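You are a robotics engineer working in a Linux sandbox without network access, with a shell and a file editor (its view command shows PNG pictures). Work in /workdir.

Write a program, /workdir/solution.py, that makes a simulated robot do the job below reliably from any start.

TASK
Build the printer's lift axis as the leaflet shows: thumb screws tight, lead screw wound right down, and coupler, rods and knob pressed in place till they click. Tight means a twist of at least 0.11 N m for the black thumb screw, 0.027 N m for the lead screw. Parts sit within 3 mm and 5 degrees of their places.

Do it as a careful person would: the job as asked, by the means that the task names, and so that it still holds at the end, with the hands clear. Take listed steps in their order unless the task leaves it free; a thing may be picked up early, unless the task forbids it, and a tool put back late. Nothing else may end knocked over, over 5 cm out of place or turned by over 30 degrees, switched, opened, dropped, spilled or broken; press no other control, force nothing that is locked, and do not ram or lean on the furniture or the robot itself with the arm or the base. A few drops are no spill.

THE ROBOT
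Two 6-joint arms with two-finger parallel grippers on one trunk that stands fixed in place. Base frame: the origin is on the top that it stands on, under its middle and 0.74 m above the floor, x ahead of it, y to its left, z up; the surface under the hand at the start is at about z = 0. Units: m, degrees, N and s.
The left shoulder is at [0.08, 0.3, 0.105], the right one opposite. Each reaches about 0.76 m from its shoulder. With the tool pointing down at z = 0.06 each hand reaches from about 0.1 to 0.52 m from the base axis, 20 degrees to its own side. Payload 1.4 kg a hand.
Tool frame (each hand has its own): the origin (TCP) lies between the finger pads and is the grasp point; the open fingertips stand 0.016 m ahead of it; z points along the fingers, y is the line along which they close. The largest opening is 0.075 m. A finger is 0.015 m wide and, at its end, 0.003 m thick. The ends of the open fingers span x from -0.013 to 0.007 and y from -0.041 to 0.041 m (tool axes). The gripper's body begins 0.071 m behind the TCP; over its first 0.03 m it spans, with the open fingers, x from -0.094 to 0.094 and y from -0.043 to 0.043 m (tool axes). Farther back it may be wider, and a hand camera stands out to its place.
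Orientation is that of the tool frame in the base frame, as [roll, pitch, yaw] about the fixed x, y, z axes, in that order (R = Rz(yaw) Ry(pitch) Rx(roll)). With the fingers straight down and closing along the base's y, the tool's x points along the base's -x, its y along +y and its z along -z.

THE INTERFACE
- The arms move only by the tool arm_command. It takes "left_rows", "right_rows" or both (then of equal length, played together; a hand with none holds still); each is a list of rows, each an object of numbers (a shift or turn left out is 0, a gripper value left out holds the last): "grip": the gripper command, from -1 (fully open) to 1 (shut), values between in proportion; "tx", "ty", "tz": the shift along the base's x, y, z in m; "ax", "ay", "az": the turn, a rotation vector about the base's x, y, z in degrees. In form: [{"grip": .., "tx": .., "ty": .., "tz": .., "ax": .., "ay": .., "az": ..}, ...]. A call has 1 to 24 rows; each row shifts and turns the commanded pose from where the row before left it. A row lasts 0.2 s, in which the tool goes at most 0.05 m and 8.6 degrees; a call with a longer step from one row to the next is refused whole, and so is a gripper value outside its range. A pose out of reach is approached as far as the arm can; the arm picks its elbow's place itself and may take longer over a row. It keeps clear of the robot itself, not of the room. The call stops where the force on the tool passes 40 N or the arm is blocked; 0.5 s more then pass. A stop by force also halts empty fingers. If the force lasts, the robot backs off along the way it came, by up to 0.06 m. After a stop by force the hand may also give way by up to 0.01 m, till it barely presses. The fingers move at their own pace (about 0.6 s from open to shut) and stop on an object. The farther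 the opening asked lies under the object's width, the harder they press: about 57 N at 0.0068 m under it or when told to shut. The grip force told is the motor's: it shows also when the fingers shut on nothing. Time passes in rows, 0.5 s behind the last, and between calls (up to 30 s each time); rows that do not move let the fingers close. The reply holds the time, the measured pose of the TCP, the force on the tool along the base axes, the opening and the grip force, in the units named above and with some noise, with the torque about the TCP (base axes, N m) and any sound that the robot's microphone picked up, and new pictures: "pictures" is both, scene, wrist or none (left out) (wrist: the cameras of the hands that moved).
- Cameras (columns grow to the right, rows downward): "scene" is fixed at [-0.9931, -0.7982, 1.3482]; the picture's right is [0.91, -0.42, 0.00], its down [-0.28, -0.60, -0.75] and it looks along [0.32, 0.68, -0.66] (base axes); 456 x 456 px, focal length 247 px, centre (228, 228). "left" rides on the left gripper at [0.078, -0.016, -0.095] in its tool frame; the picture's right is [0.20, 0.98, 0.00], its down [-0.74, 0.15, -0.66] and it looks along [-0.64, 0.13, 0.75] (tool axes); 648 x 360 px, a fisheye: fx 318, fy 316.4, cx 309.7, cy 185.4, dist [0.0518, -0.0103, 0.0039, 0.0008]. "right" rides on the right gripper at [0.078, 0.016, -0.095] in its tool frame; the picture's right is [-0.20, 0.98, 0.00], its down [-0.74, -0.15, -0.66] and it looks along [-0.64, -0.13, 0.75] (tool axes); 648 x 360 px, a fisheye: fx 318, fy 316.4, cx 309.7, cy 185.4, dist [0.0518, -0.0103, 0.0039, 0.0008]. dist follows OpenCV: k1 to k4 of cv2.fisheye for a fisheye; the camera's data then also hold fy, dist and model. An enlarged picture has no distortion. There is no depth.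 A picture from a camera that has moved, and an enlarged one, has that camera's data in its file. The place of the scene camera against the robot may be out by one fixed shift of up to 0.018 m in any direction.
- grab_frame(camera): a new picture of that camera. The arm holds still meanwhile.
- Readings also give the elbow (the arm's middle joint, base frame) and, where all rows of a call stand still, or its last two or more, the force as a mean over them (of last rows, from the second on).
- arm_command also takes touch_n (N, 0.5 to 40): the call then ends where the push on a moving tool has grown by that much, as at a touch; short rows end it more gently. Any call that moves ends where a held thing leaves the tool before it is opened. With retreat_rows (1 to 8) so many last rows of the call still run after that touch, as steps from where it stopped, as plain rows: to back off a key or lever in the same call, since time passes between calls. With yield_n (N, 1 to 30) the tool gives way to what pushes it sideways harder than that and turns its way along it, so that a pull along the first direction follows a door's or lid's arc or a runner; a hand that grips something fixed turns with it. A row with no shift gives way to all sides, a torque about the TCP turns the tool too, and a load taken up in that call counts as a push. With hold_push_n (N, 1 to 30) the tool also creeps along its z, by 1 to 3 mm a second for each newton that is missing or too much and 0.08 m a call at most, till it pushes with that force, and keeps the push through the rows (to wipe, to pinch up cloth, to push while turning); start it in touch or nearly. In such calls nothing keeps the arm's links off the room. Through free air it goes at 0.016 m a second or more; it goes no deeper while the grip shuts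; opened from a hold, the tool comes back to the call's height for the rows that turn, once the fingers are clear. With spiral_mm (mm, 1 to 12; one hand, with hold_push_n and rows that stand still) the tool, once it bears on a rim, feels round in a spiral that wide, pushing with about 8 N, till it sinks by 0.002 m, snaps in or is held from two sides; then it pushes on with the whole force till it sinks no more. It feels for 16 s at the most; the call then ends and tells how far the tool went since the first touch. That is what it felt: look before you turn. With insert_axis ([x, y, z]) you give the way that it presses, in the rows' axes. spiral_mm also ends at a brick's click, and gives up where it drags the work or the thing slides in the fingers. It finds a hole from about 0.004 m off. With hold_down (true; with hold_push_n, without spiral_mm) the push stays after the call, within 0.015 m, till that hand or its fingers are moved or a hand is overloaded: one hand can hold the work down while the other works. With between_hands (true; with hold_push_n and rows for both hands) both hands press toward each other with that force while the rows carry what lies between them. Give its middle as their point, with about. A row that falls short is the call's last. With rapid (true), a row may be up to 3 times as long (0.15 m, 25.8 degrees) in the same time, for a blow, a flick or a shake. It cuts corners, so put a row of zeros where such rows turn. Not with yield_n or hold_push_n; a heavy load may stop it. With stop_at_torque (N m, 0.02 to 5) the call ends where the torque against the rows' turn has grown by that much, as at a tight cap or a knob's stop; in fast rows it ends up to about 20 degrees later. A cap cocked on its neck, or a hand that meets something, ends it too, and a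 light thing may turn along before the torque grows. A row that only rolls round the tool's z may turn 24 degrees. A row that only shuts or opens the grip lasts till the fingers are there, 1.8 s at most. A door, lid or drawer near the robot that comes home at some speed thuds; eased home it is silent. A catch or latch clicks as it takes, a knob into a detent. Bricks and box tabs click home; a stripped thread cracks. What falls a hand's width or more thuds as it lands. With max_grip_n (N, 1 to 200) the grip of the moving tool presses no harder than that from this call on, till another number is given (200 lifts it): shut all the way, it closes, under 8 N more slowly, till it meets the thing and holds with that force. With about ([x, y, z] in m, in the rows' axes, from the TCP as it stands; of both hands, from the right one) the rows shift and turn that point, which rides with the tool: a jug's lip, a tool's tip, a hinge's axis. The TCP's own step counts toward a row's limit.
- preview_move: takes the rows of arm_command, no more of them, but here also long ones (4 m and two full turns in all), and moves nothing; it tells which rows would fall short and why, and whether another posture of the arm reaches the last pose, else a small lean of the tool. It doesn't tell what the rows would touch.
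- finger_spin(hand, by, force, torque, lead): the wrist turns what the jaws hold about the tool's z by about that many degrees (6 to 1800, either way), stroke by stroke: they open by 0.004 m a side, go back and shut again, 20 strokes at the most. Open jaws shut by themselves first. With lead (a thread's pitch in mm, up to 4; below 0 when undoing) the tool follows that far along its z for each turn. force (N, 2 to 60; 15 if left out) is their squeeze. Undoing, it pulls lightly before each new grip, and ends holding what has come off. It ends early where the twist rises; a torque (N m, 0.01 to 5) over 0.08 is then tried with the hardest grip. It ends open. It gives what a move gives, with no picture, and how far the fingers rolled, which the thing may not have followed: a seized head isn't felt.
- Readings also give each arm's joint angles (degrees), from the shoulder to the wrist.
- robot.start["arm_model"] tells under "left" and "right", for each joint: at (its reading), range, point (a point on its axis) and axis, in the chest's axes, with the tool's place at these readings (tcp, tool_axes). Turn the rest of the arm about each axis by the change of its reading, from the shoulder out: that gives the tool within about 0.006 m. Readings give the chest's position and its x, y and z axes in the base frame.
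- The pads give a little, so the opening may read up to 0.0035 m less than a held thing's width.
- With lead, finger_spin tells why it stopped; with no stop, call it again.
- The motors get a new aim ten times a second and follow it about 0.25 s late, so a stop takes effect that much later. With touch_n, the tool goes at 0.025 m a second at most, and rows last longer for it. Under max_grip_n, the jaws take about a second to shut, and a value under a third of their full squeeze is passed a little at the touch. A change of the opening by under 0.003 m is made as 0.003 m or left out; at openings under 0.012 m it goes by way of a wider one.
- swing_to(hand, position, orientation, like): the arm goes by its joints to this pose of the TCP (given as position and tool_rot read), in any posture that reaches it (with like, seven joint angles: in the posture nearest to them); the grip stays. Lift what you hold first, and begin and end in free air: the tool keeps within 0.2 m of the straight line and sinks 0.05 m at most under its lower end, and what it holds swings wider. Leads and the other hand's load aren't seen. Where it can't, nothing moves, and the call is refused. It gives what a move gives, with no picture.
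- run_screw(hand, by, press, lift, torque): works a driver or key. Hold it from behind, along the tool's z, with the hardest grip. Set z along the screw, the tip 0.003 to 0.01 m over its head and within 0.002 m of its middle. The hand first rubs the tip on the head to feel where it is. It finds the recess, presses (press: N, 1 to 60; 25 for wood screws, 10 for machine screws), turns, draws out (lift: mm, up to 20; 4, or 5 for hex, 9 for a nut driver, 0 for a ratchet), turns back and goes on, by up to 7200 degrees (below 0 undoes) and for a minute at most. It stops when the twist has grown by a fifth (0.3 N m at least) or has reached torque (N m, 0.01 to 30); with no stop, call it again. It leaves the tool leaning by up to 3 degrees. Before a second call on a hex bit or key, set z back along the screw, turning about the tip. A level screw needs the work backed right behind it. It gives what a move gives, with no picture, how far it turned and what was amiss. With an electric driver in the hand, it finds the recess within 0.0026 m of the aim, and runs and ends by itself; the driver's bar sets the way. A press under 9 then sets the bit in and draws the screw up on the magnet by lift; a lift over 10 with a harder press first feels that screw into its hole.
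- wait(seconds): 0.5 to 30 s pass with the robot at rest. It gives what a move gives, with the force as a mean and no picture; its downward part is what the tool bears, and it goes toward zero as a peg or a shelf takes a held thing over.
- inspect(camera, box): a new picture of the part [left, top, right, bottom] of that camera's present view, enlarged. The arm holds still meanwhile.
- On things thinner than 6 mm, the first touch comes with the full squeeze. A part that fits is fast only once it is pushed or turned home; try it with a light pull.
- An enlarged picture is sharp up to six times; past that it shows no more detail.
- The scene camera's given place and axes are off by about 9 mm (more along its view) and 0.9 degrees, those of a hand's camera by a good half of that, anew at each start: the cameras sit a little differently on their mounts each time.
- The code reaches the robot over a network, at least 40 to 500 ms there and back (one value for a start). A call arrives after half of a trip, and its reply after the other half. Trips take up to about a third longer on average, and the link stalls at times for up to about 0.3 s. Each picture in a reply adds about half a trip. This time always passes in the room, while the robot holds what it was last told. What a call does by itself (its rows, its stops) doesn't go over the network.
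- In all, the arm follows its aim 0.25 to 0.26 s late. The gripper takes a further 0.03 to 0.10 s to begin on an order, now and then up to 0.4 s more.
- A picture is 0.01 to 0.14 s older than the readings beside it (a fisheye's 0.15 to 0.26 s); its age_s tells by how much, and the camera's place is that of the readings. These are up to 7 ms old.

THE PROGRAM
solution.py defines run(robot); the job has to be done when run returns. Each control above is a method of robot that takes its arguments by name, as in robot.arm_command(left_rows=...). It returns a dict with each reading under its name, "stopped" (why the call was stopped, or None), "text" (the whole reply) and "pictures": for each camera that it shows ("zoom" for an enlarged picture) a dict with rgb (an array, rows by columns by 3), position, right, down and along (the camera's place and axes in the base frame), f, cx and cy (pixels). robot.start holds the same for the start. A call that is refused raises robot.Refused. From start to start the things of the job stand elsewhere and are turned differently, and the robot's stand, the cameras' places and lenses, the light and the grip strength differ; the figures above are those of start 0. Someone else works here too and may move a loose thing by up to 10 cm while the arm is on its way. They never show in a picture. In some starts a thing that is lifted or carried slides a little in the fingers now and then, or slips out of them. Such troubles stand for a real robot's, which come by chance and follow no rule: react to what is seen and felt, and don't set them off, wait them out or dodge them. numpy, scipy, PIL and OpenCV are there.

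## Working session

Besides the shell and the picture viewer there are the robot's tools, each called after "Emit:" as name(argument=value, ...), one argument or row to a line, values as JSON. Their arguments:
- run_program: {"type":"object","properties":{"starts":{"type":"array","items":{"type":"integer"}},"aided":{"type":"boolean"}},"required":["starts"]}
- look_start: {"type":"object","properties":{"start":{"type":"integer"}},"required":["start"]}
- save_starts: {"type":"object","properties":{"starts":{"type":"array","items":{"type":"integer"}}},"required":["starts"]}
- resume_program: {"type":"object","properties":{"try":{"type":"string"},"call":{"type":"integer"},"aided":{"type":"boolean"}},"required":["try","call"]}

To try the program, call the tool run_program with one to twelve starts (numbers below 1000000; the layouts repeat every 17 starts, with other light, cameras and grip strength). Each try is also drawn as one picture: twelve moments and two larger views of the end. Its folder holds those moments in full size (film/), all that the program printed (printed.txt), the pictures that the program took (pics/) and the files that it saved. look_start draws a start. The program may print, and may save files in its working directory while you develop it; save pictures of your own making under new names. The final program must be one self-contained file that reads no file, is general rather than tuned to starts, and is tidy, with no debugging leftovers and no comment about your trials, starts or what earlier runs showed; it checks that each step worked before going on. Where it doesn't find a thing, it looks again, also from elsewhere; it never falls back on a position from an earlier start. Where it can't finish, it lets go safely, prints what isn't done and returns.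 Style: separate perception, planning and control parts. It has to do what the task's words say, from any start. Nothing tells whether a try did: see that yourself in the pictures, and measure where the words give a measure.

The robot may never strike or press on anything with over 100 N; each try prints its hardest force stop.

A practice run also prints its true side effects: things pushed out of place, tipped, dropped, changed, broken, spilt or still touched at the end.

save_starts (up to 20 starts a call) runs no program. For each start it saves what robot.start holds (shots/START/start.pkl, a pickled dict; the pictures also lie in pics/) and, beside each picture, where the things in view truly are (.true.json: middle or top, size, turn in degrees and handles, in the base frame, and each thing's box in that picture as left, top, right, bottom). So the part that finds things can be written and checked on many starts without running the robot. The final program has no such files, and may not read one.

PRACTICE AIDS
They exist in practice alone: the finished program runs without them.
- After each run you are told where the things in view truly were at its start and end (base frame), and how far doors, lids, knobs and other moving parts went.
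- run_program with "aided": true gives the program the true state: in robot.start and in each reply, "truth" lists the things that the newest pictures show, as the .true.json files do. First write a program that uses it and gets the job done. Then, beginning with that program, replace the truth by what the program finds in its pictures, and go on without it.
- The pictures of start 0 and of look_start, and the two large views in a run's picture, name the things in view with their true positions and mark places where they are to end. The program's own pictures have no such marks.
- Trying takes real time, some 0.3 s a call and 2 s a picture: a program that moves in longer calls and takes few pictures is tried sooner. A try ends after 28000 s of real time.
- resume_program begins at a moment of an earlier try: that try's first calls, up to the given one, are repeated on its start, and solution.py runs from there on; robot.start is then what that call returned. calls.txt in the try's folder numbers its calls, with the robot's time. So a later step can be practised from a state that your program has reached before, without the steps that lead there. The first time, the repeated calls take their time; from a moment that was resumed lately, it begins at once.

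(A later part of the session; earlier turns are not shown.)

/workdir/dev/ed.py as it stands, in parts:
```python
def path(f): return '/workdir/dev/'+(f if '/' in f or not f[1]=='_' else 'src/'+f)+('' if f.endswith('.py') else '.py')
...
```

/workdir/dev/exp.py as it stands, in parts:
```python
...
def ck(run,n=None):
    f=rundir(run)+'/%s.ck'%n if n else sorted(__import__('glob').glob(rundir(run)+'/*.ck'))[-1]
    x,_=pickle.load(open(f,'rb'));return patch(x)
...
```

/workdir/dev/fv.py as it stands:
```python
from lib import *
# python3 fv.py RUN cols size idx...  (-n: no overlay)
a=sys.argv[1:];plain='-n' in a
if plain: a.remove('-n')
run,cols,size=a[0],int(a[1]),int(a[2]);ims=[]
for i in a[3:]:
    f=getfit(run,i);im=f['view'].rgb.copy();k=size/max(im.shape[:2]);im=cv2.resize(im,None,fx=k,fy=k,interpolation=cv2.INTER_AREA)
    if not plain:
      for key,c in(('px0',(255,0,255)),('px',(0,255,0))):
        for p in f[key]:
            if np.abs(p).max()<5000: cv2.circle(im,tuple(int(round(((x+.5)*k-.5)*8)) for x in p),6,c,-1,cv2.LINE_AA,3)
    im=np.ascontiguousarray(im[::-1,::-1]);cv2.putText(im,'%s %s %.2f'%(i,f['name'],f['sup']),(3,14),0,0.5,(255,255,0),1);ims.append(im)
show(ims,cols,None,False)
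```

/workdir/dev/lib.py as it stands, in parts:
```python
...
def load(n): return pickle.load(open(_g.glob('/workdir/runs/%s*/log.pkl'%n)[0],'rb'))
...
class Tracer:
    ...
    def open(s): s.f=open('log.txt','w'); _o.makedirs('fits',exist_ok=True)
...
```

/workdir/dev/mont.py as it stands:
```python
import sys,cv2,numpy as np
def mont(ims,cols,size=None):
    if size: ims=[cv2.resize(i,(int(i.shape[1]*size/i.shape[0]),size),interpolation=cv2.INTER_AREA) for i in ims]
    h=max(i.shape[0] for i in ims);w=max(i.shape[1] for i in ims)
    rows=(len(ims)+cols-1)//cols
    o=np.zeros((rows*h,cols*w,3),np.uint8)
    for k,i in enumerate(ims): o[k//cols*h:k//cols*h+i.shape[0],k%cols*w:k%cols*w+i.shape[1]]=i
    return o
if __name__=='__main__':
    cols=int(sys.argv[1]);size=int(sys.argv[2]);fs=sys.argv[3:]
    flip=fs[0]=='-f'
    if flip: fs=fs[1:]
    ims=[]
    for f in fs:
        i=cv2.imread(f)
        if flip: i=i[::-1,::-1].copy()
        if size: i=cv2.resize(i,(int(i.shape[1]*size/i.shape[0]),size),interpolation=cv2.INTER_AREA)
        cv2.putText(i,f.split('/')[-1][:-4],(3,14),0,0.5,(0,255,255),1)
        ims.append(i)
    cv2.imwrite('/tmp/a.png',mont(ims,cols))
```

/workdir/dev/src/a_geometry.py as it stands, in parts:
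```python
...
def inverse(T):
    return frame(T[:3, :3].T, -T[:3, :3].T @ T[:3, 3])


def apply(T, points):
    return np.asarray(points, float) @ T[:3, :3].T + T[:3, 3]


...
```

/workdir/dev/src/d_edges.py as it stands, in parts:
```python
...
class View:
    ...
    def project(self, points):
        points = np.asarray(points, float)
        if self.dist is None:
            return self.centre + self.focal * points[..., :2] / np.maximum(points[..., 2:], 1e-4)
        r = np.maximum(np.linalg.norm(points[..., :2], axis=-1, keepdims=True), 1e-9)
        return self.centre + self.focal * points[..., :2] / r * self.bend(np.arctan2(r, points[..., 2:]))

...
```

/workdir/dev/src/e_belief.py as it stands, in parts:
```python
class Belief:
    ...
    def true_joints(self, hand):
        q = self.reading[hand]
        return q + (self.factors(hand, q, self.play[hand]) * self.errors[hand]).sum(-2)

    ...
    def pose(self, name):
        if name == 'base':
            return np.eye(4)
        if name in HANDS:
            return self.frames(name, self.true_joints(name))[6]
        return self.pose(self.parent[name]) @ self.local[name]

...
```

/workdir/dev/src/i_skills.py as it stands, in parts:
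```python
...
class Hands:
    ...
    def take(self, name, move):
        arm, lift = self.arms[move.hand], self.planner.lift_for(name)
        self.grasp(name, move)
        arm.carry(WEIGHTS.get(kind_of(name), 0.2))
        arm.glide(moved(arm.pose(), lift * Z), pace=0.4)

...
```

View /tmp/a.png

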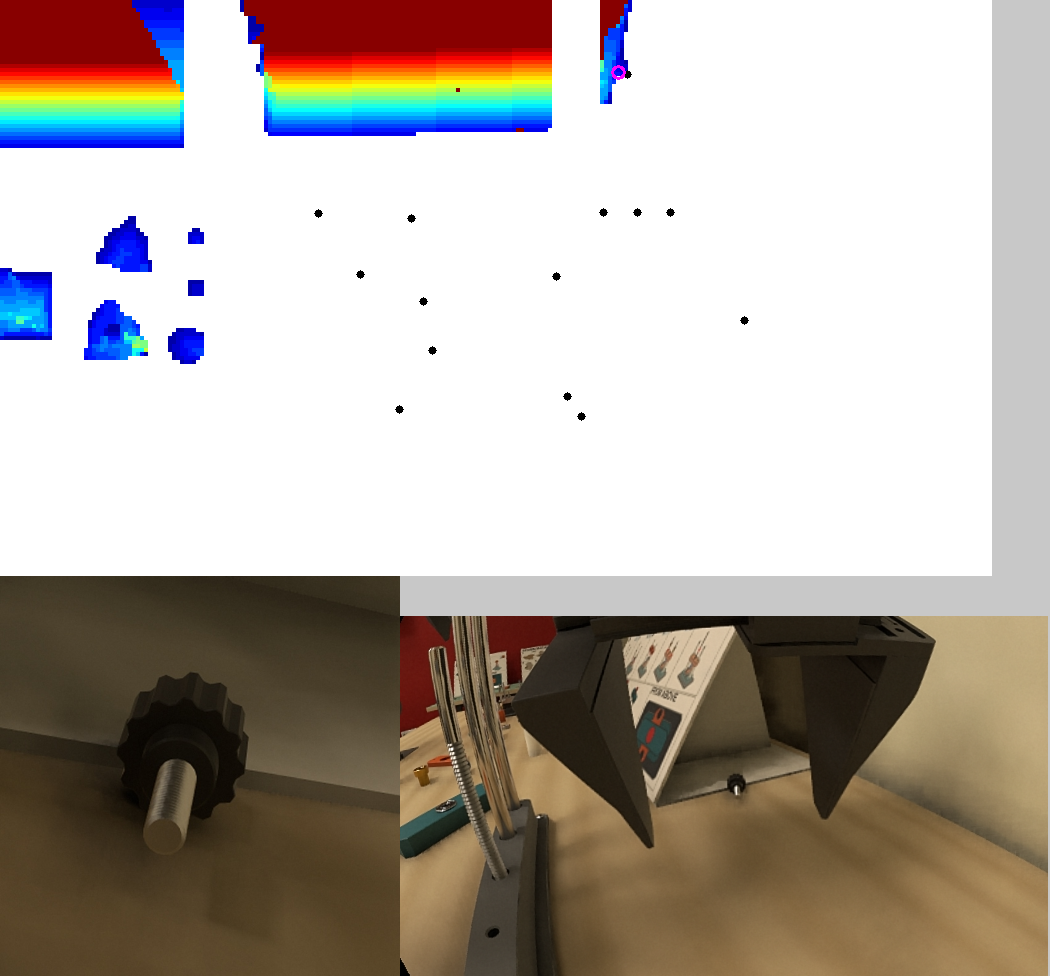

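```bash
cd /workdir/dev; cat > t1.py <<'E'
from exp import *
for r in ('036_start6','036_start7','036_start16','036_start3'):
    L=load(r);last=None;print(r,len(L['truth']))
    for i,d in enumerate(L['truth']):
        s=[(t['centre'],t['yaw'],t['tilt']) for t in d if t['name']=='black thumb screw']
        if s and s!=last: print('  ',i,s)
        if s: last=s
E
python3 t1.py | cut -c1-200 | head -90
```

```text
036_start6 120
   0 [([0.517, -0.298, 0.009], 153.0, 90), ([0.424, -0.344, 0.009], 10.0, 90)]
   1 [([0.518, -0.297, 0.009], 153.0, 90), ([0.424, -0.344, 0.009], 10.0, 90)]
   2 [([0.519, -0.295, 0.009], 153.0, 90), ([0.424, -0.344, 0.009], 10.0, 90)]
   3 [([0.52, -0.293, 0.009], 153.0, 90), ([0.424, -0.344, 0.009], 10.0, 90)]
   4 [([0.521, -0.291, 0.009], 153.0, 90), ([0.424, -0.344, 0.009], 10.0, 90)]
   5 [([0.522, -0.289, 0.009], 153.0, 90), ([0.424, -0.344, 0.009], 10.0, 90)]
   6 [([0.522, -0.288, 0.009], 153.0, 90), ([0.424, -0.344, 0.009], 10.0, 90)]
   7 [([0.524, -0.285, 0.009], 153.0, 90), ([0.424, -0.344, 0.009], 10.0, 90)]
   9 [([0.525, -0.282, 0.009], 153.0, 90), ([0.424, -0.344, 0.009], 10.0, 90)]
   11 [([0.527, -0.279, 0.009], 153.0, 90), ([0.424, -0.344, 0.009], 10.0, 90)]
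   13 [([0.424, -0.344, 0.009], 10.0, 90)]
   15 [([0.529, -0.275, 0.009], 153.0, 90)]
   17 [([0.53, -0.272, 0.009], 153.0, 90)]
   18 [([0.53, -0.272, 0.009], 153.0, 90), ([0.424, -0.344, 0.009], 10.0, 90)]
   19 [([0.532, -0.269, 0.009], 153.0, 90), ([0.424, -0.344, 0.009], 10.0, 90)]
   22 [([0.533, -0.266, 0.009], 153.0, 90), ([0.424, -0.344, 0.009], 10.0, 90)]
   25 [([0.536, -0.26, 0.009], 153.0, 90), ([0.424, -0.344, 0.009], 10.0, 90)]
   26 [([0.539, -0.255, 0.009], 153.0, 90), ([0.424, -0.344, 0.009], 10.0, 90)]
   29 [([0.54, -0.252, 0.009], 153.0, 90), ([0.424, -0.344, 0.009], 10.0, 90)]
   31 [([0.543, -0.247, 0.009], 153.0, 90), ([0.424, -0.344, 0.009], 10.0, 90)]
   32 [([0.543, -0.246, 0.009], 153.0, 90), ([0.424, -0.344, 0.009], 10.0, 90)]
   33 [([0.545, -0.243, 0.009], 153.0, 90), ([0.424, -0.344, 0.009], 10.0, 90)]
   35 [([0.546, -0.24, 0.009], 153.0, 90), ([0.424, -0.344, 0.009], 10.0, 90)]
   38 [([0.548, -0.237, 0.009], 153.0, 90), ([0.424, -0.344, 0.009], 10.0, 90)]
   39 [([0.548, -0.236, 0.009], 153.0, 90), ([0.424, -0.344, 0.009], 10.0, 90)]
   41 [([0.55, -0.233, 0.009], 153.0, 90), ([0.424, -0.344, 0.009], 10.0, 90)]
   43 [([0.552, -0.23, 0.009], 153.0, 90), ([0.424, -0.344, 0.009], 10.0, 90)]
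   46 [([0.553, -0.227, 0.009], 153.0, 90), ([0.424, -0.344, 0.009], 10.0, 90)]
   49 [([0.556, -0.221, 0.009], 153.0, 90), ([0.424, -0.344, 0.009], 10.0, 90)]
   50 [([0.559, -0.216, 0.009], 153.0, 90), ([0.424, -0.344, 0.009], 10.0, 90)]
   53 [([0.56, -0.213, 0.009], 153.0, 90), ([0.424, -0.344, 0.009], 10.0, 90)]
   55 [([0.567, -0.2, 0.009], 153.0, 90), ([0.424, -0.344, 0.009], 10.0, 90)]
   57 [([0.569, -0.195, 0.009], 153.0, 90), ([0.424, -0.344, 0.009], 10.0, 90)]
   59 [([0.572, -0.19, 0.009], 153.0, 90), ([0.424, -0.344, 0.009], 10.0, 90)]
   61 [([0.573, -0.187, 0.009], 153.0, 90), ([0.424, -0.344, 0.009], 10.0, 90)]
   63 [([0.576, -0.182, 0.009], 153.0, 90), ([0.424, -0.344, 0.009], 10.0, 90)]
   64 [([0.579, -0.176, 0.009], 153.0, 90), ([0.424, -0.344, 0.009], 10.0, 90)]
   65 [([0.581, -0.172, 0.009], 153.0, 90), ([0.424, -0.344, 0.009], 10.0, 90)]
   67 [([0.583, -0.167, 0.009], 153.0, 90), ([0.424, -0.344, 0.009], 10.0, 90)]
   69 [([0.587, -0.161, 0.009], 153.0, 90), ([0.424, -0.344, 0.009], 10.0, 90)]
   70 [([0.587, -0.16, 0.009], 153.0, 90), ([0.424, -0.344, 0.009], 10.0, 90)]
   71 [([0.589, -0.156, 0.009], 153.0, 90), ([0.424, -0.344, 0.009], 10.0, 90)]
   72 [([0.59, -0.154, 0.009], 153.0, 90), ([0.424, -0.344, 0.009], 10.0, 90)]
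   73 [([0.591, -0.152, 0.008], 153.0, 90), ([0.424, -0.344, 0.009], 10.0, 90)]
   101 [([0.591, -0.152, 0.008], 153.0, 90)]
   106 [([0.591, -0.152, 0.008], 153.0, 90), ([0.424, -0.344, 0.009], 10.0, 90)]
   109 [([0.591, -0.152, 0.008], 153.0, 90)]
   111 [([0.591, -0.152, 0.008], 153.0, 90), ([0.424, -0.344, 0.009], 10.0, 90)]
   117 [([0.591, -0.152, 0.008], 153.0, 90)]
   118 [([0.591, -0.152, 0.008], 153.0, 90), ([0.424, -0.344, 0.009], 10.0, 90)]
036_start7 121
   0 [([0.383, -0.291, 0.009], -85.0, 90), ([0.489, -0.371, 0.009], 136.0, 90)]
   11 [([0.383, -0.291, 0.009], -85.0, 90)]
   13 [([0.383, -0.291, 0.009], -85.0, 90), ([0.489, -0.371, 0.009], 136.0, 90)]
   14 [([0.489, -0.371, 0.009], 136.0, 90)]
   19 [([0.383, -0.291, 0.009], -85.0, 90), ([0.489, -0.371, 0.009], 136.0, 90)]
   28 [([0.489, -0.371, 0.009], 136.0, 90)]
   31 [([0.383, -0.291, 0.009], -85.0, 90), ([0.489, -0.371, 0.009], 136.0, 90)]
036_start16 118
   0 [([0.455, -0.169, 0.009], -60.0, 90), ([0.446, -0.259, 0.009], -146.0, 90)]
   15 [([0.455, -0.169, 0.009], -60.0, 90)]
   18 [([0.455, -0.169, 0.009], -60.0, 90), ([0.446, -0.259, 0.009], -146.0, 90)]
036_start3 115
   0 [([0.412, -0.262, 0.026], 90.0, 0), ([0.406, -0.354, 0.009], -76.0, 90)]
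   11 [([0.412, -0.262, 0.026], 90.0, 0)]
   13 [([0.406, -0.354, 0.009], -76.0, 90)]
   19 [([0.412, -0.262, 0.026], 90.0, 0), ([0.406, -0.354, 0.009], -76.0, 90)]
   28 [([0.406, -0.354, 0.009], -76.0, 90)]
   31 [([0.412, -0.262, 0.026], 90.0, 0), ([0.406, -0.354, 0.009], -76.0, 90)]
```

```bash
cd /workdir; cp solution.py dev/harness.py; cat solution.py; cat > solution.py <<'E'
def run(robot):
    out=open('log.txt','w')
    def say(r): print(round(r['clock']) if 'clock' in r else '',[(t['centre'],t['yaw'],t['tilt']) for t in r.get('truth',[]) if t['name']=='black thumb screw'],file=out,flush=True)
    say(robot.start)
    robot.arm_command(right_rows=[{'tz':0.02}]*2+[{'tz':0.03,'tx':-0.02,'ay':-7}]*4+[{'tx':-0.03}]*3)
    for k in range(12):
        robot.wait(seconds=30)
        if k%2:
            say(robot.grab_frame(camera='scene'));say(robot.grab_frame(camera='right'))
E
```

```text
import sys; sys.path.insert(0,'/workdir/dev')
from exp import *
@guarded
def run(robot):
    x=setup(robot);x.run();TRACE.say('END',note(x))
```

Emit:
run_program(
  starts=[23,25,30,42],
  aided=true,
)

```text
start 23: the program ran to its end; ended at 369 s after 25 calls; force stops 0; side effects: none; picture: runs/037_start23/film.png
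truly, at the start (base frame, m): axis foot middle [0.184, -0.09, 0.023], turned -54.0 degrees; lift motor middle [0.296, 0.273, 0.03], turned 99.0 degrees; motor strap middle [0.245, 0.173, 0.004], turned -118.0 degrees; brass bushing middle [0.336, 0.169, 0.012], turned 111.0 degrees; stop sleeve middle [0.406, 0.104, 0.03], turned -149.0 degrees; brass bushing middle [0.241, 0.078, 0.012], turned 96.0 degrees; lift carriage middle [0.279, -0.312, 0.01], turned -80.0 degrees; top block middle [0.333, -0.078, 0.009], turned 45.0 degrees; black thumb screw middle [0.517, -0.299, 0.009], turned 153.0 degrees; guide rod middle [0.412, -0.136, 0.09], turned 90.0 degrees; black thumb screw middle [0.424, -0.344, 0.009], turned 10.0 degrees; guide rod middle [0.412, -0.178, 0.09], turned 90.0 degrees; shaft coupler middle [0.303, 0.078, 0.01], turned -147.0 degrees; lead screw middle [0.412, -0.22, 0.073], turned 90.0 degrees; jog knob middle [0.413, 0.221, 0.009], turned 113.0 degrees; filament drive wheel middle [0.38, 0.372, 0.009], turned 90.0 degrees
truly, at the end (base frame, m): axis foot middle [0.184, -0.09, 0.023], turned -54.0 degrees; lift motor middle [0.296, 0.273, 0.03], turned 99.0 degrees; motor strap middle [0.245, 0.173, 0.004], turned -118.0 degrees; brass bushing middle [0.336, 0.169, 0.012], turned 111.0 degrees; stop sleeve middle [0.406, 0.104, 0.03], turned -149.0 degrees; brass bushing middle [0.241, 0.078, 0.012], turned 96.0 degrees; lift carriage middle [0.279, -0.312, 0.01], turned -80.0 degrees; top block middle [0.333, -0.078, 0.009], turned 45.0 degrees; black thumb screw middle [0.591, -0.152, 0.008], turned 153.0 degrees; guide rod middle [0.412, -0.136, 0.09], turned 90.0 degrees; black thumb screw middle [0.424, -0.344, 0.009], turned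 10.0 degrees; guide rod middle [0.412, -0.178, 0.09], turned 90.0 degrees; shaft coupler middle [0.303, 0.078, 0.01], turned -147.0 degrees; lead screw middle [0.412, -0.22, 0.073], turned 90.0 degrees; jog knob middle [0.413, 0.221, 0.009], turned 113.0 degrees; filament drive wheel middle [0.38, 0.372, 0.009], turned 90.0 degrees

start 25: the program ran to its end; ended at 376 s after 25 calls; force stops 0; side effects: none; picture: runs/037_start25/film.png
truly, at the start (base frame, m): axis foot middle [0.288, -0.011, 0.023], turned -166.0 degrees; motor strap middle [0.271, 0.264, 0.004], turned -93.0 degrees; stop sleeve middle [0.419, 0.02, 0.03], turned 160.0 degrees; brass bushing middle [0.402, 0.074, 0.012], turned -123.0 degrees; brass bushing middle [0.233, 0.368, 0.012], turned -93.0 degrees; lift carriage middle [0.144, -0.123, 0.01], turned 7.0 degrees; top block middle [0.258, -0.209, 0.009], turned -66.0 degrees; black thumb screw middle [0.484, -0.254, 0.009], turned -49.0 degrees; guide rod middle [0.412, -0.036, 0.09], turned 90.0 degrees; black thumb screw middle [0.492, -0.278, 0.009], turned -42.0 degrees; guide rod middle [0.412, -0.078, 0.09], turned 90.0 degrees; shaft coupler middle [0.456, 0.28, 0.01], turned -139.0 degrees; lead screw middle [0.412, -0.12, 0.073], turned 90.0 degrees; jog knob middle [0.314, 0.139, 0.009], turned 86.0 degrees; filament drive wheel middle [0.38, 0.472, 0.009], turned 90.0 degrees; output bearing middle [0.317, 0.472, 0.004], turned 90.0 degrees
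truly, at the end (base frame, m): axis foot middle [0.288, -0.011, 0.023], turned -166.0 degrees; motor strap middle [0.271, 0.264, 0.004], turned -93.0 degrees; stop sleeve middle [0.419, 0.02, 0.03], turned 160.0 degrees; brass bushing middle [0.402, 0.074, 0.012], turned -123.0 degrees; brass bushing middle [0.233, 0.368, 0.012], turned -93.0 degrees; lift carriage middle [0.144, -0.123, 0.01], turned 7.0 degrees; top block middle [0.258, -0.209, 0.009], turned -66.0 degrees; guide rod middle [0.412, -0.036, 0.09], turned 90.0 degrees; guide rod middle [0.412, -0.078, 0.09], turned 90.0 degrees; shaft coupler middle [0.456, 0.28, 0.01], turned -139.0 degrees; lead screw middle [0.412, -0.12, 0.073], turned 90.0 degrees; jog knob middle [0.314, 0.139, 0.009], turned 86.0 degrees; filament drive wheel middle [0.38, 0.472, 0.009], turned 90.0 degrees; output bearing middle [0.317, 0.472, 0.004], turned 90.0 degrees; leaflet middle [0.6, 0.125, 0.133], turned -91.0 degrees; output carrier middle [0.247, 0.485, 0.018], turned -105.0 degrees

start 30: the program ran to its end; ended at 369 s after 25 calls; force stops 0; side effects: none; picture: runs/037_start30/film.png
truly, at the start (base frame, m): axis foot middle [0.242, -0.028, 0.023], turned 42.0 degrees; lift motor middle [0.19, 0.231, 0.03], turned 179.0 degrees; stop sleeve middle [0.474, -0.125, 0.03], turned 88.0 degrees; brass bushing middle [0.255, -0.248, 0.012], turned -172.0 degrees; stop sleeve middle [0.264, -0.156, 0.03], turned -161.0 degrees; brass bushing middle [0.392, 0.201, 0.012], turned 0.0 degrees; lift carriage middle [0.21, -0.329, 0.01], turned 4.0 degrees; top block middle [0.341, -0.332, 0.009], turned 74.0 degrees; black thumb screw middle [0.292, -0.212, 0.009], turned -23.0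 degrees; guide rod middle [0.412, -0.136, 0.09], turned 90.0 degrees; black thumb screw middle [0.481, -0.367, 0.009], turned -179.0 degrees; guide rod middle [0.412, -0.178, 0.09], turned 90.0 degrees; shaft coupler middle [0.436, -0.005, 0.01], turned -72.0 degrees; lead screw middle [0.412, -0.22, 0.073], turned 90.0 degrees; jog knob middle [0.287, 0.144, 0.009], turned 97.0 degrees; filament drive wheel middle [0.38, 0.372, 0.009], turned 90.0 degrees
truly, at the end (base frame, m): axis foot middle [0.242, -0.028, 0.023], turned 42.0 degrees; lift motor middle [0.19, 0.231, 0.03], turned 179.0 degrees; stop sleeve middle [0.474, -0.125, 0.03], turned 88.0 degrees; brass bushing middle [0.255, -0.248, 0.012], turned -172.0 degrees; stop sleeve middle [0.264, -0.156, 0.03], turned -161.0 degrees; brass bushing middle [0.392, 0.201, 0.012], turned 0.0 degrees; lift carriage middle [0.21, -0.329, 0.01], turned 4.0 degrees; top block middle [0.341, -0.332, 0.009], turned 74.0 degrees; black thumb screw middle [0.249, -0.292, 0.008], turned 158.0 degrees; guide rod middle [0.412, -0.136, 0.09], turned 90.0 degrees; black thumb screw middle [0.481, -0.367, 0.009], turned -179.0 degrees; guide rod middle [0.412, -0.178, 0.09], turned 90.0 degrees; shaft coupler middle [0.436, -0.005, 0.01], turned -72.0 degrees; lead screw middle [0.412, -0.22, 0.073], turned 90.0 degrees; jog knob middle [0.287, 0.144, 0.009], turned 97.0 degrees; filament drive wheel middle [0.38, 0.372, 0.009], turned 90.0 degrees

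start 42: the program ran to its end; ended at 368 s after 25 calls; force stops 0; side effects: none; picture: runs/037_start42/film.png
truly, at the start (base frame, m): axis foot middle [0.288, -0.011, 0.023], turned -166.0 degrees; motor strap middle [0.271, 0.264, 0.004], turned -93.0 degrees; stop sleeve middle [0.419, 0.02, 0.03], turned 160.0 degrees; brass bushing middle [0.402, 0.074, 0.012], turned -123.0 degrees; brass bushing middle [0.233, 0.368, 0.012], turned -93.0 degrees; lift carriage middle [0.144, -0.123, 0.01], turned 7.0 degrees; top block middle [0.258, -0.209, 0.009], turned -66.0 degrees; black thumb screw middle [0.484, -0.254, 0.009], turned -49.0 degrees; guide rod middle [0.412, -0.036, 0.09], turned 90.0 degrees; black thumb screw middle [0.492, -0.278, 0.009], turned -42.0 degrees; guide rod middle [0.412, -0.078, 0.09], turned 90.0 degrees; shaft coupler middle [0.456, 0.28, 0.01], turned -139.0 degrees; lead screw middle [0.412, -0.12, 0.073], turned 90.0 degrees; jog knob middle [0.314, 0.139, 0.009], turned 86.0 degrees; filament drive wheel middle [0.38, 0.472, 0.009], turned 90.0 degrees; output bearing middle [0.317, 0.472, 0.004], turned 90.0 degrees
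truly, at the end (base frame, m): axis foot middle [0.288, -0.011, 0.023], turned -166.0 degrees; motor strap middle [0.271, 0.264, 0.004], turned -93.0 degrees; stop sleeve middle [0.419, 0.02, 0.03], turned 160.0 degrees; brass bushing middle [0.402, 0.074, 0.012], turned -123.0 degrees; brass bushing middle [0.233, 0.368, 0.012], turned -93.0 degrees; lift carriage middle [0.144, -0.123, 0.01], turned 7.0 degrees; top block middle [0.258, -0.209, 0.009], turned -66.0 degrees; black thumb screw middle [0.569, -0.174, 0.008], turned -50.0 degrees; guide rod middle [0.412, -0.036, 0.09], turned 90.0 degrees; guide rod middle [0.412, -0.078, 0.09], turned 90.0 degrees; shaft coupler middle [0.456, 0.28, 0.01], turned -139.0 degrees; lead screw middle [0.412, -0.12, 0.073], turned 90.0 degrees; jog knob middle [0.314, 0.139, 0.009], turned 86.0 degrees; filament drive wheel middle [0.38, 0.472, 0.009], turned 90.0 degrees; output bearing middle [0.317, 0.472, 0.004], turned 90.0 degrees; leaflet middle [0.6, 0.125, 0.133], turned -91.0 degrees
```

```bash
cd /workdir; for r in runs/037*; do echo $r; cat $r/log.txt; done
```

```text
runs/037_start23
0 [([0.517, -0.299, 0.009], 153.0, 90), ([0.424, -0.344, 0.009], 10.0, 90)]
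 [([0.555, -0.223, 0.009], 153.0, 90), ([0.424, -0.344, 0.009], 10.0, 90)]
 [([0.424, -0.344, 0.009], 10.0, 90)]
 [([0.424, -0.344, 0.009], 10.0, 90)]
 [([0.591, -0.152, 0.008], 153.0, 90), ([0.424, -0.344, 0.009], 10.0, 90)]
 [([0.591, -0.152, 0.008], 153.0, 90), ([0.424, -0.344, 0.009], 10.0, 90)]
 [([0.591, -0.152, 0.008], 153.0, 90), ([0.424, -0.344, 0.009], 10.0, 90)]
 [([0.591, -0.152, 0.008], 153.0, 90), ([0.424, -0.344, 0.009], 10.0, 90)]
 [([0.591, -0.152, 0.008], 153.0, 90), ([0.424, -0.344, 0.009], 10.0, 90)]
 [([0.591, -0.152, 0.008], 153.0, 90), ([0.424, -0.344, 0.009], 10.0, 90)]
 [([0.591, -0.152, 0.008], 153.0, 90), ([0.424, -0.344, 0.009], 10.0, 90)]
 [([0.591, -0.152, 0.008], 153.0, 90), ([0.424, -0.344, 0.009], 10.0, 90)]
 [([0.591, -0.152, 0.008], 153.0, 90), ([0.424, -0.344, 0.009], 10.0, 90)]
runs/037_start25
0 [([0.484, -0.254, 0.009], -49.0, 90), ([0.492, -0.278, 0.009], -42.0, 90)]
 [([0.548, -0.197, 0.009], -50.0, 90), ([0.55, -0.215, 0.009], -42.0, 90)]
 []
 []
 []
 []
 []
 []
 []
 []
 []
 []
 []
runs/037_start30
0 [([0.292, -0.212, 0.009], -23.0, 90), ([0.481, -0.367, 0.009], -179.0, 90)]
 [([0.259, -0.29, 0.009], -22.0, 90), ([0.481, -0.367, 0.009], -179.0, 90)]
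 [([0.259, -0.29, 0.009], -22.0, 90), ([0.481, -0.367, 0.009], -179.0, 90)]
 [([0.249, -0.292, 0.008], 158.0, 90), ([0.481, -0.367, 0.009], -179.0, 90)]
 [([0.249, -0.292, 0.008], 158.0, 90), ([0.481, -0.367, 0.009], -179.0, 90)]
 [([0.249, -0.292, 0.008], 158.0, 90), ([0.481, -0.367, 0.009], -179.0, 90)]
 [([0.249, -0.292, 0.008], 158.0, 90), ([0.481, -0.367, 0.009], -179.0, 90)]
 [([0.249, -0.292, 0.008], 158.0, 90), ([0.481, -0.367, 0.009], -179.0, 90)]
 [([0.249, -0.292, 0.008], 158.0, 90), ([0.481, -0.367, 0.009], -179.0, 90)]
 [([0.249, -0.292, 0.008], 158.0, 90), ([0.481, -0.367, 0.009], -179.0, 90)]
 [([0.249, -0.292, 0.008], 158.0, 90), ([0.481, -0.367, 0.009], -179.0, 90)]
 [([0.249, -0.292, 0.008], 158.0, 90), ([0.481, -0.367, 0.009], -179.0, 90)]
 [([0.249, -0.292, 0.008], 158.0, 90), ([0.481, -0.367, 0.009], -179.0, 90)]
runs/037_start42
0 [([0.484, -0.254, 0.009], -49.0, 90), ([0.492, -0.278, 0.009], -42.0, 90)]
 [([0.547, -0.198, 0.009], -50.0, 90), ([0.55, -0.216, 0.009], -42.0, 90)]
 [([0.547, -0.198, 0.009], -50.0, 90)]
 [([0.569, -0.174, 0.008], -50.0, 90)]
 [([0.569, -0.174, 0.008], -50.0, 90)]
 [([0.569, -0.174, 0.008], -50.0, 90)]
 [([0.569, -0.174, 0.008], -50.0, 90)]
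 [([0.569, -0.174, 0.008], -50.0, 90)]
 [([0.569, -0.174, 0.008], -50.0, 90)]
 [([0.569, -0.174, 0.008], -50.0, 90)]
 [([0.569, -0.174, 0.008], -50.0, 90)]
 [([0.569, -0.174, 0.008], -50.0, 90)]
 [([0.569, -0.174, 0.008], -50.0, 90)]
```

```bash
cd /workdir/dev; cp harness.py ../solution.py; grep -E "fit#(8[3-9]|9|10[0-9]|11[0-9]|12[0-9]|13[0-9]) .*screw 1" ../runs/036_start7/log.txt | grep -v BAD | cut -c1-150;  python3 fv.py 036_start7 6 200 62 66 83 84 85 86 93 100 101 $(grep -E "fit#(1[0-4][0-9]) .*screw 1" ../runs/036_start7/log.txt | grep -v BAD | sed 's/.*fit#\([0-9]*\).*/\1/' | tail -n +2 | head -15)
```

```text
[249 400] fit#83 right screw 1 sup 0.85 n 140 surprise 1.6  [ 2.3  0.1  7.3  4.6 -0.6 -1.3]
[251 404] fit#84 right screw 1 sup 0.59 n 93 surprise 3.1  [-1.6  4.1  0.6  0.2  0.4 -0.1]
[253 405] fit#85 right screw 1 sup 0.65 n 68 surprise 1.5  [-0.5  1.5  0.4  0.4  0.5  0.1]
[285 450] fit#100 right screw 1 sup 0.75 n 109 surprise 1.1  [ 1.2 -0.7 -2.8 -0.5  1.   0. ]
[288 456] fit#102 right screw 1 sup 0.52 n 145 surprise 0.7  [-0.8  0.3  0.2  1.6  1.   0. ]
[288 456] fit#103 right screw 1 sup 0.55 n 145 surprise 0.8  [ 1.4  0.2 -0.5  0.4 -1.  -0.1]
[288 456] fit#104 right screw 1 sup 0.58 n 145 surprise 0.9  [ 1.6 -0.6 -0.6 -1.4 -1.5  0.2]
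[289 456] fit#105 right screw 1 sup 0.58 n 145 surprise 0.9  [ 1.3 -1.5 -0.5 -4.2 -1.1  0.4]
[294 467] fit#106 right screw 1 sup 0.47 n 120 surprise 1.6  [ 0.6 -1.7 -0.6  0.7 -0.1  0.3]
[297 469] fit#108 right screw 1 sup 0.75 n 112 surprise 2.5  [-0.5 -5.1 -0.  -8.   0.3 -1.3]
[297 469] fit#109 right screw 1 sup 0.75 n 112 surprise 2.6  [-0.6 -5.2 -0.1 -8.1  0.3 -1.3]
[304 476] fit#115 right screw 1 sup 0.57 n 111 surprise 1.8  [-0.4  4.8 -0.7 12.4  0.3  1.2]
[304 476] fit#116 right screw 1 sup 0.55 n 131 surprise 1.0  [-0.2 -0.6 -0.  -6.6  0.4 -1.3]
[304 476] fit#117 right screw 1 sup 0.58 n 124 surprise 1.2  [-0.2  4.1 -3.5 -0.9  0.4 -0.1]
[320 502] fit#126 right screw 1 sup 0.99 n 183 surprise 0.7  [-0.1  1.   3.3  0.  -0.2  0. ]
[323 512] fit#127 right screw 1 sup 0.98 n 95 surprise 2.3  [-0.9 -1.8  2.4 -0.5  0.5 -0. ]
[325 514] fit#128 right screw 1 sup 0.99 n 94 surprise 1.4  [-0.  -0.8  1.5 -0.   0.  -0. ]
[342 531] fit#130 right screw 1 sup 0.96 n 113 surprise 3.4  [-0.1 -0.1 11.2  0.3  0.3  0. ]
[342 531] fit#131 right screw 1 sup 0.96 n 113 surprise 3.7  [-0.1  2.2 11.1  5.4  0.2  0.1]
[342 531] fit#132 right screw 1 sup 0.96 n 113 surprise 3.5  [-0.1  1.1 11.2  3.2  0.2  0.1]
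[343 531] fit#133 right screw 1 sup 0.97 n 113 surprise 0.5  [0.1 0.  0.3 0.1 0.3 0. ]
[346 541] fit#134 right screw 1 sup 0.53 n 146 surprise 1.3  [-0.1  1.7  1.1  0.2 -0.1  0. ]
[348 543] fit#135 right screw 1 sup 0.98 n 144 surprise 2.4  [-0.1 -0.1  2.2  0.1  0.9 -0. ]
```

View /tmp/a.png

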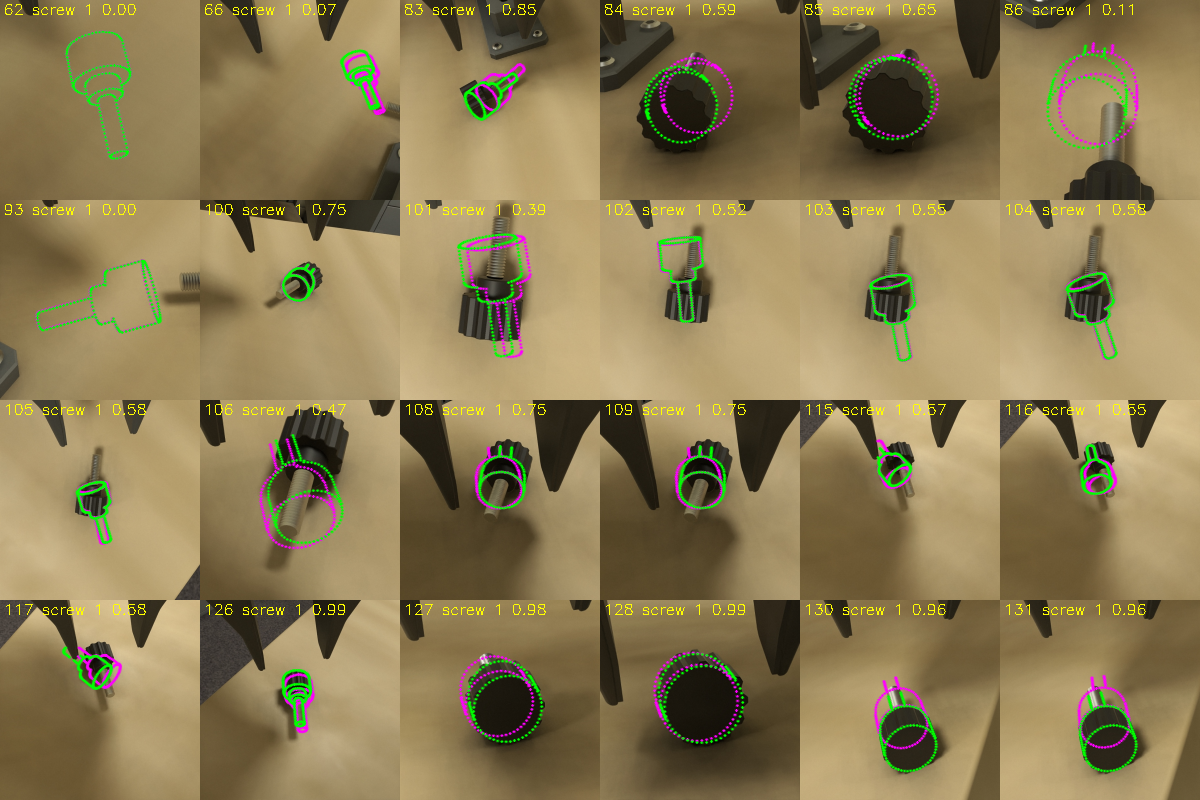

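```bash
cd /workdir/dev; awk -F'[][ ]' '$2>=404 && $2<=470' ../runs/036_start7/log.txt | grep -E "fit#" | cut -c1-130;  python3 fv.py 036_start7 5 240 $(awk -F'[][ ]' '$2>=404 && $2<=470' ../runs/036_start7/log.txt | grep -E "fit#" | sed 's/.*fit#\([0-9]*\).*/\1/' | head -20)
```

```text
[409 642] fit#147 left screw 2 sup 1.00 n 95 surprise 0.5  [ 0.3  0.8 -0.5  0.3 -0.  -0. ]
[411 644] fit#148 left screw 2 sup 1.00 n 93 surprise 1.0  [-0.2 -0.2  0.7  0.6  0.   0. ]
[420 664] fit#149 right foot sup 0.84 n 241 surprise 1.6  [ 0.8  0.7  0.6 -0.1 -0.1  0.4]
[421 664] fit#150 left foot sup 0.87 n 224 surprise 2.2  [-0.6  0.5 -0.4  0.  -0.  -0.3]
[422 664] fit#151 left strap sup 0.95 n 132 surprise 0.9  [-0.1  0.2  0.1 -0.   0.   0.2]
[423 664] fit#152 right strap sup 0.90 n 221 surprise 1.2  [-0.1  0.1  0.   0.2  0.  -0. ]
[424 664] fit#153 left screw 2 sup 1.00 n 47 surprise 1.4  [ 1.3  0.1  0.2  0.  -0.2 -0. ]
[425 664] fit#154 right screw 2 sup 0.90 n 93 surprise 0.7  [ 0.3 -0.1 -0.2 -0.  -0.5 -0. ]
[438 681] fit#155 right foot sup 0.82 n 241 surprise 0.8  [-0.  -0.4  0.1 -0.   0.   0.1]
[439 681] fit#156 left foot sup 0.89 n 223 surprise 1.9  [-0.4  0.3 -0.3  0.  -0.1 -0. ]
[440 681] fit#157 left strap sup 0.94 n 139 surprise 3.8  [-0.  -0.7  0.   0.   0.  -0.9]
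[441 681] fit#158 right strap sup 0.89 n 219 surprise 1.2  [ 0.  -0.   0.   0.1  0.1 -0.1]
[442 681] fit#159 left screw 2 sup 1.00 n 47 surprise 0.5  [-0.1  0.1  0.1  0.   0.3 -0. ]
[443 681] fit#160 right screw 2 sup 0.90 n 91 surprise 1.4  [-0.1 -0.3  0.2 -0.1  0.5  0. ]
```

View /tmp/a.png

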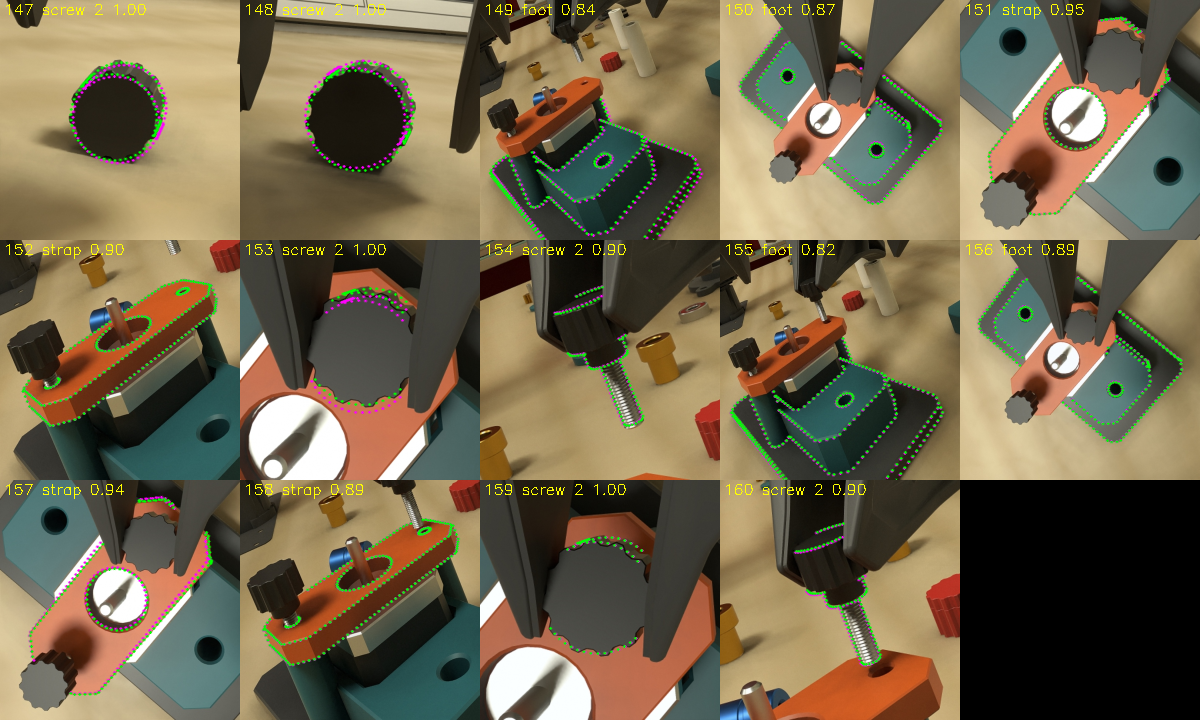

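```bash
cd /workdir; cat > solution.py <<'E'
import sys; sys.path.insert(0,'/workdir/dev')
from exp import *
@guarded
def run(robot):
    r=robot.grab_frame(camera='right');print([(t['name'],t['centre'],t['yaw'],t['tilt']) for t in r['truth'] if t['name'] in('black thumb screw','motor strap','axis foot')])
    t=[t for t in r['truth'] if t['name']=='black thumb screw' and t['centre'][2]>0.06][0];b=t['box'];print(b)
    cx,cy=(b[0]+b[2])//2,(b[1]+b[3])//2
    robot.inspect(camera='right',box=[cx-35,cy-45,cx+35,cy+25])
    print(robot.start['left_position'],robot.start['left_tool_rot'],robot.start['left_wrist_force'])
E
sed -n 452,457p runs/036_start7/calls.txt | cut -c1-200
```

```text
452 692.8 s arm_command
453 693.9 s arm_command
454 694.8 s arm_command
455 696.7 s arm_command
456 698.1 s arm_command
457 699.5 s arm_command
```

Emit:
resume_program(
  try="036_start7",
  call=455,
  aided=true,
)

```text
start 7: the program ran to its end; ended at 697 s after 1 calls; force stops 0; side effects: la screw0 is still touched; la sleeve1 is still touched; picture: runs/038_start7/film.png
truly, at the start (base frame, m): axis foot middle [0.175, -0.089, 0.023], turned -66.0 degrees; lift motor middle [0.435, -0.056, 0.03], turned 20.0 degrees; motor strap middle [0.376, 0.054, 0.004], turned -66.0 degrees; stop sleeve middle [0.303, 0.121, 0.03], turned -1.0 degrees; brass bushing middle [0.263, 0.204, 0.012], turned -53.0 degrees; lift carriage middle [0.25, -0.268, 0.01], turned 167.0 degrees; top block middle [0.321, -0.128, 0.009], turned 97.0 degrees; black thumb screw middle [0.383, -0.291, 0.009], turned -85.0 degrees; guide rod middle [0.412, -0.186, 0.09], turned 90.0 degrees; black thumb screw middle [0.489, -0.371, 0.009], turned 136.0 degrees; guide rod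 middle [0.412, -0.225, 0.09], turned 90.0 degrees; lead screw middle [0.412, -0.273, 0.073], turned 91.0 degrees; jog knob middle [0.259, 0.068, 0.009], turned -60.0 degrees; filament drive wheel middle [0.38, 0.322, 0.009], turned 90.0 degrees; output bearing middle [0.317, 0.322, 0.004], turned 90.0 degrees; gearbox cover middle [0.374, 0.409, 0.007], turned -100.0 degrees
truly, at the end (base frame, m): axis foot middle [0.175, -0.089, 0.023], turned -66.0 degrees; lift motor middle [0.175, -0.089, 0.038], turned 24.0 degrees; motor strap middle [0.176, -0.089, 0.05], turned -67.0 degrees; stop sleeve middle [0.303, 0.121, 0.03], turned -1.0 degrees; brass bushing middle [0.263, 0.204, 0.012], turned -53.0 degrees; stop sleeve middle [0.282, 0.009, 0.03], turned -87.0 degrees; brass bushing middle [0.16, 0.162, 0.012], turned -116.0 degrees; lift carriage middle [0.25, -0.268, 0.01], turned 167.0 degrees; top block middle [0.321, -0.128, 0.009], turned 97.0 degrees; black thumb screw middle [0.205, -0.077, 0.067], turned 66.0 degrees; guide rod middle [0.412, -0.186, 0.09], turned 90.0 degrees; black thumb screw middle [0.147, -0.101, 0.058], turned 4.0 degrees; guide rod middle [0.412, -0.228, 0.09], turned 90.0 degrees; shaft coupler middle [0.166, 0.044, 0.01], turned -86.0 degrees; jog knob middle [0.259, 0.068, 0.009], turned -60.0 degrees; leaflet middle [0.609, -0.004, 0.133], turned -89.0 degrees
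[('axis foot', [0.175, -0.089, 0.023], -66.0, 0), ('motor strap', [0.176, -0.089, 0.05], -67.0, 0), ('black thumb screw', [0.205, -0.077, 0.067], 66.0, 0), ('black thumb screw', [0.147, -0.101, 0.058], 4.0, 0)]
  try: f(robot)
         ~^^^^^^^
  File "solution.py", line 6, in run
    t=[t for t in r['truth'] if t['name']=='black thumb screw' and t['centre'][2]>0.06][0];b=t['box'];print(b)
                                                                                             ~^^^^^^^
KeyError: 'box'
```

```bash
cd /workdir; cat > solution.py <<'E'
import sys; sys.path.insert(0,'/workdir/dev')
from exp import *
@guarded
def run(robot):
    x=ck('036_start7','0700');x.link.robot=robot;x.link.take(robot.start);b=x.belief
    T=b.pose('left');print(T.round(3),b.true_joints('left').round(1))
    for n in('sleeve 1','sleeve 2'):
        P=b.pose(n);rim=apply(P,[(0.01*np.cos(a),0.01*np.sin(a),0.06) for a in np.arange(0,6.28,0.785)]);print(n,P[:3,3].round(3),(apply(inverse(T),rim)*1e3).round().tolist())
    for p in ((0.282,0.009,0.06),):
        c=apply(inverse(b.pose('right camera')),np.array(p));u=x.eyes.lens['right'].project(c);print(u)
        robot.inspect(camera='right',box=[int(max(0,u[0]-90)),int(max(0,u[1]-60)),int(min(648,u[0]+90)),int(min(360,u[1]+90))])
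    robot.grab_frame(camera='right')
E
```

```text
(no output)
```

Emit:
resume_program(
  try="036_start7",
  call=455,
)

```text
start 7: the program ran to its end; ended at 697 s after 2 calls; force stops 0; side effects: la screw0 is still touched; la sleeve1 is still touched; picture: runs/039_start7/film.png
truly, at the start (base frame, m): axis foot middle [0.175, -0.089, 0.023], turned -66.0 degrees; lift motor middle [0.435, -0.056, 0.03], turned 20.0 degrees; motor strap middle [0.376, 0.054, 0.004], turned -66.0 degrees; stop sleeve middle [0.303, 0.121, 0.03], turned -1.0 degrees; brass bushing middle [0.263, 0.204, 0.012], turned -53.0 degrees; lift carriage middle [0.25, -0.268, 0.01], turned 167.0 degrees; top block middle [0.321, -0.128, 0.009], turned 97.0 degrees; black thumb screw middle [0.383, -0.291, 0.009], turned -85.0 degrees; guide rod middle [0.412, -0.186, 0.09], turned 90.0 degrees; black thumb screw middle [0.489, -0.371, 0.009], turned 136.0 degrees; guide rod middle [0.412, -0.225, 0.09], turned 90.0 degrees; lead screw middle [0.412, -0.273, 0.073], turned 91.0 degrees; jog knob middle [0.259, 0.068, 0.009], turned -60.0 degrees; filament drive wheel middle [0.38, 0.322, 0.009], turned 90.0 degrees; output bearing middle [0.317, 0.322, 0.004], turned 90.0 degrees; gearbox cover middle [0.374, 0.409, 0.007], turned -100.0 degrees
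truly, at the end (base frame, m): axis foot middle [0.175, -0.089, 0.023], turned -66.0 degrees; lift motor middle [0.175, -0.089, 0.038], turned 24.0 degrees; motor strap middle [0.176, -0.089, 0.05], turned -67.0 degrees; stop sleeve middle [0.303, 0.121, 0.03], turned -1.0 degrees; brass bushing middle [0.263, 0.204, 0.012], turned -53.0 degrees; stop sleeve middle [0.282, 0.009, 0.03], turned -87.0 degrees; brass bushing middle [0.16, 0.162, 0.012], turned -116.0 degrees; lift carriage middle [0.25, -0.268, 0.01], turned 167.0 degrees; top block middle [0.321, -0.128, 0.009], turned 97.0 degrees; black thumb screw middle [0.205, -0.077, 0.067], turned 66.0 degrees; guide rod middle [0.412, -0.186, 0.09], turned 90.0 degrees; black thumb screw middle [0.147, -0.101, 0.058], turned 4.0 degrees; guide rod middle [0.412, -0.228, 0.09], turned 90.0 degrees; shaft coupler middle [0.166, 0.044, 0.01], turned -86.0 degrees; lead screw middle [0.415, -0.27, 0.073], turned 100.0 degrees; jog knob middle [0.259, 0.068, 0.009], turned -60.0 degrees
[[-0.437 -0.8   -0.412  0.209]
 [-0.574  0.6   -0.557 -0.072]
 [ 0.693 -0.007 -0.721  0.088]
 [ 0.     0.     0.     1.   ]] [ -45.4   21.1  107.3   43.7   43.6 -101.9]
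sleeve 1 [ 0.284  0.008 -0.   ] [[-102.0, -19.0, -59.0], [-105.0, -13.0, -62.0], [-103.0, -5.0, -61.0], [-99.0, -1.0, -56.0], [-93.0, -3.0, -51.0], [-90.0, -10.0, -48.0], [-92.0, -17.0, -50.0], [-97.0, -21.0, -54.0]]
sleeve 2 [0.305 0.119 0.   ] [[-175.0, 30.0, -130.0], [-178.0, 37.0, -133.0], [-176.0, 44.0, -132.0], [-172.0, 48.0, -127.0], [-166.0, 46.0, -122.0], [-163.0, 39.0, -119.0], [-165.0, 32.0, -120.0], [-170.0, 28.0, -125.0]]
[256.2476 152.2418]
```

```bash
cd /workdir/dev; ls ../runs/039_start7/pics ../runs/007*/pics | head -60; python3 mont.py 2 640 -f ../runs/039_start7/pics/*zoom.png ../runs/039_start7/pics/*right.png
```

```text
../runs/007_start8/pics:
000_left.json
000_left.png
000_right.json
000_right.png
000_scene.json
000_scene.png
008_left.json
008_left.png
009_zoom.json
009_zoom.png
011_left.json
011_left.png
012_zoom.json
012_zoom.png
015_left.json
015_left.png
016_zoom.json
016_zoom.png
018_left.json
018_left.png
019_zoom.json
019_zoom.png
021_left.json
021_left.png
022_zoom.json
022_zoom.png
025_left.json
025_left.png
026_zoom.json
026_zoom.png
028_left.json
028_left.png
029_zoom.json
029_zoom.png
031_left.json
031_left.png
032_zoom.json
032_zoom.png
037_right.json
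037_right.png
038_zoom.json
038_zoom.png
039_zoom.json
039_zoom.png
040_zoom.json
040_zoom.png
042_right.json
042_right.png
043_zoom.json
043_zoom.png
044_zoom.json
044_zoom.png
045_zoom.json
045_zoom.png
047_right.json
047_right.png
049_zoom.json
049_zoom.png
050_zoom.json
```

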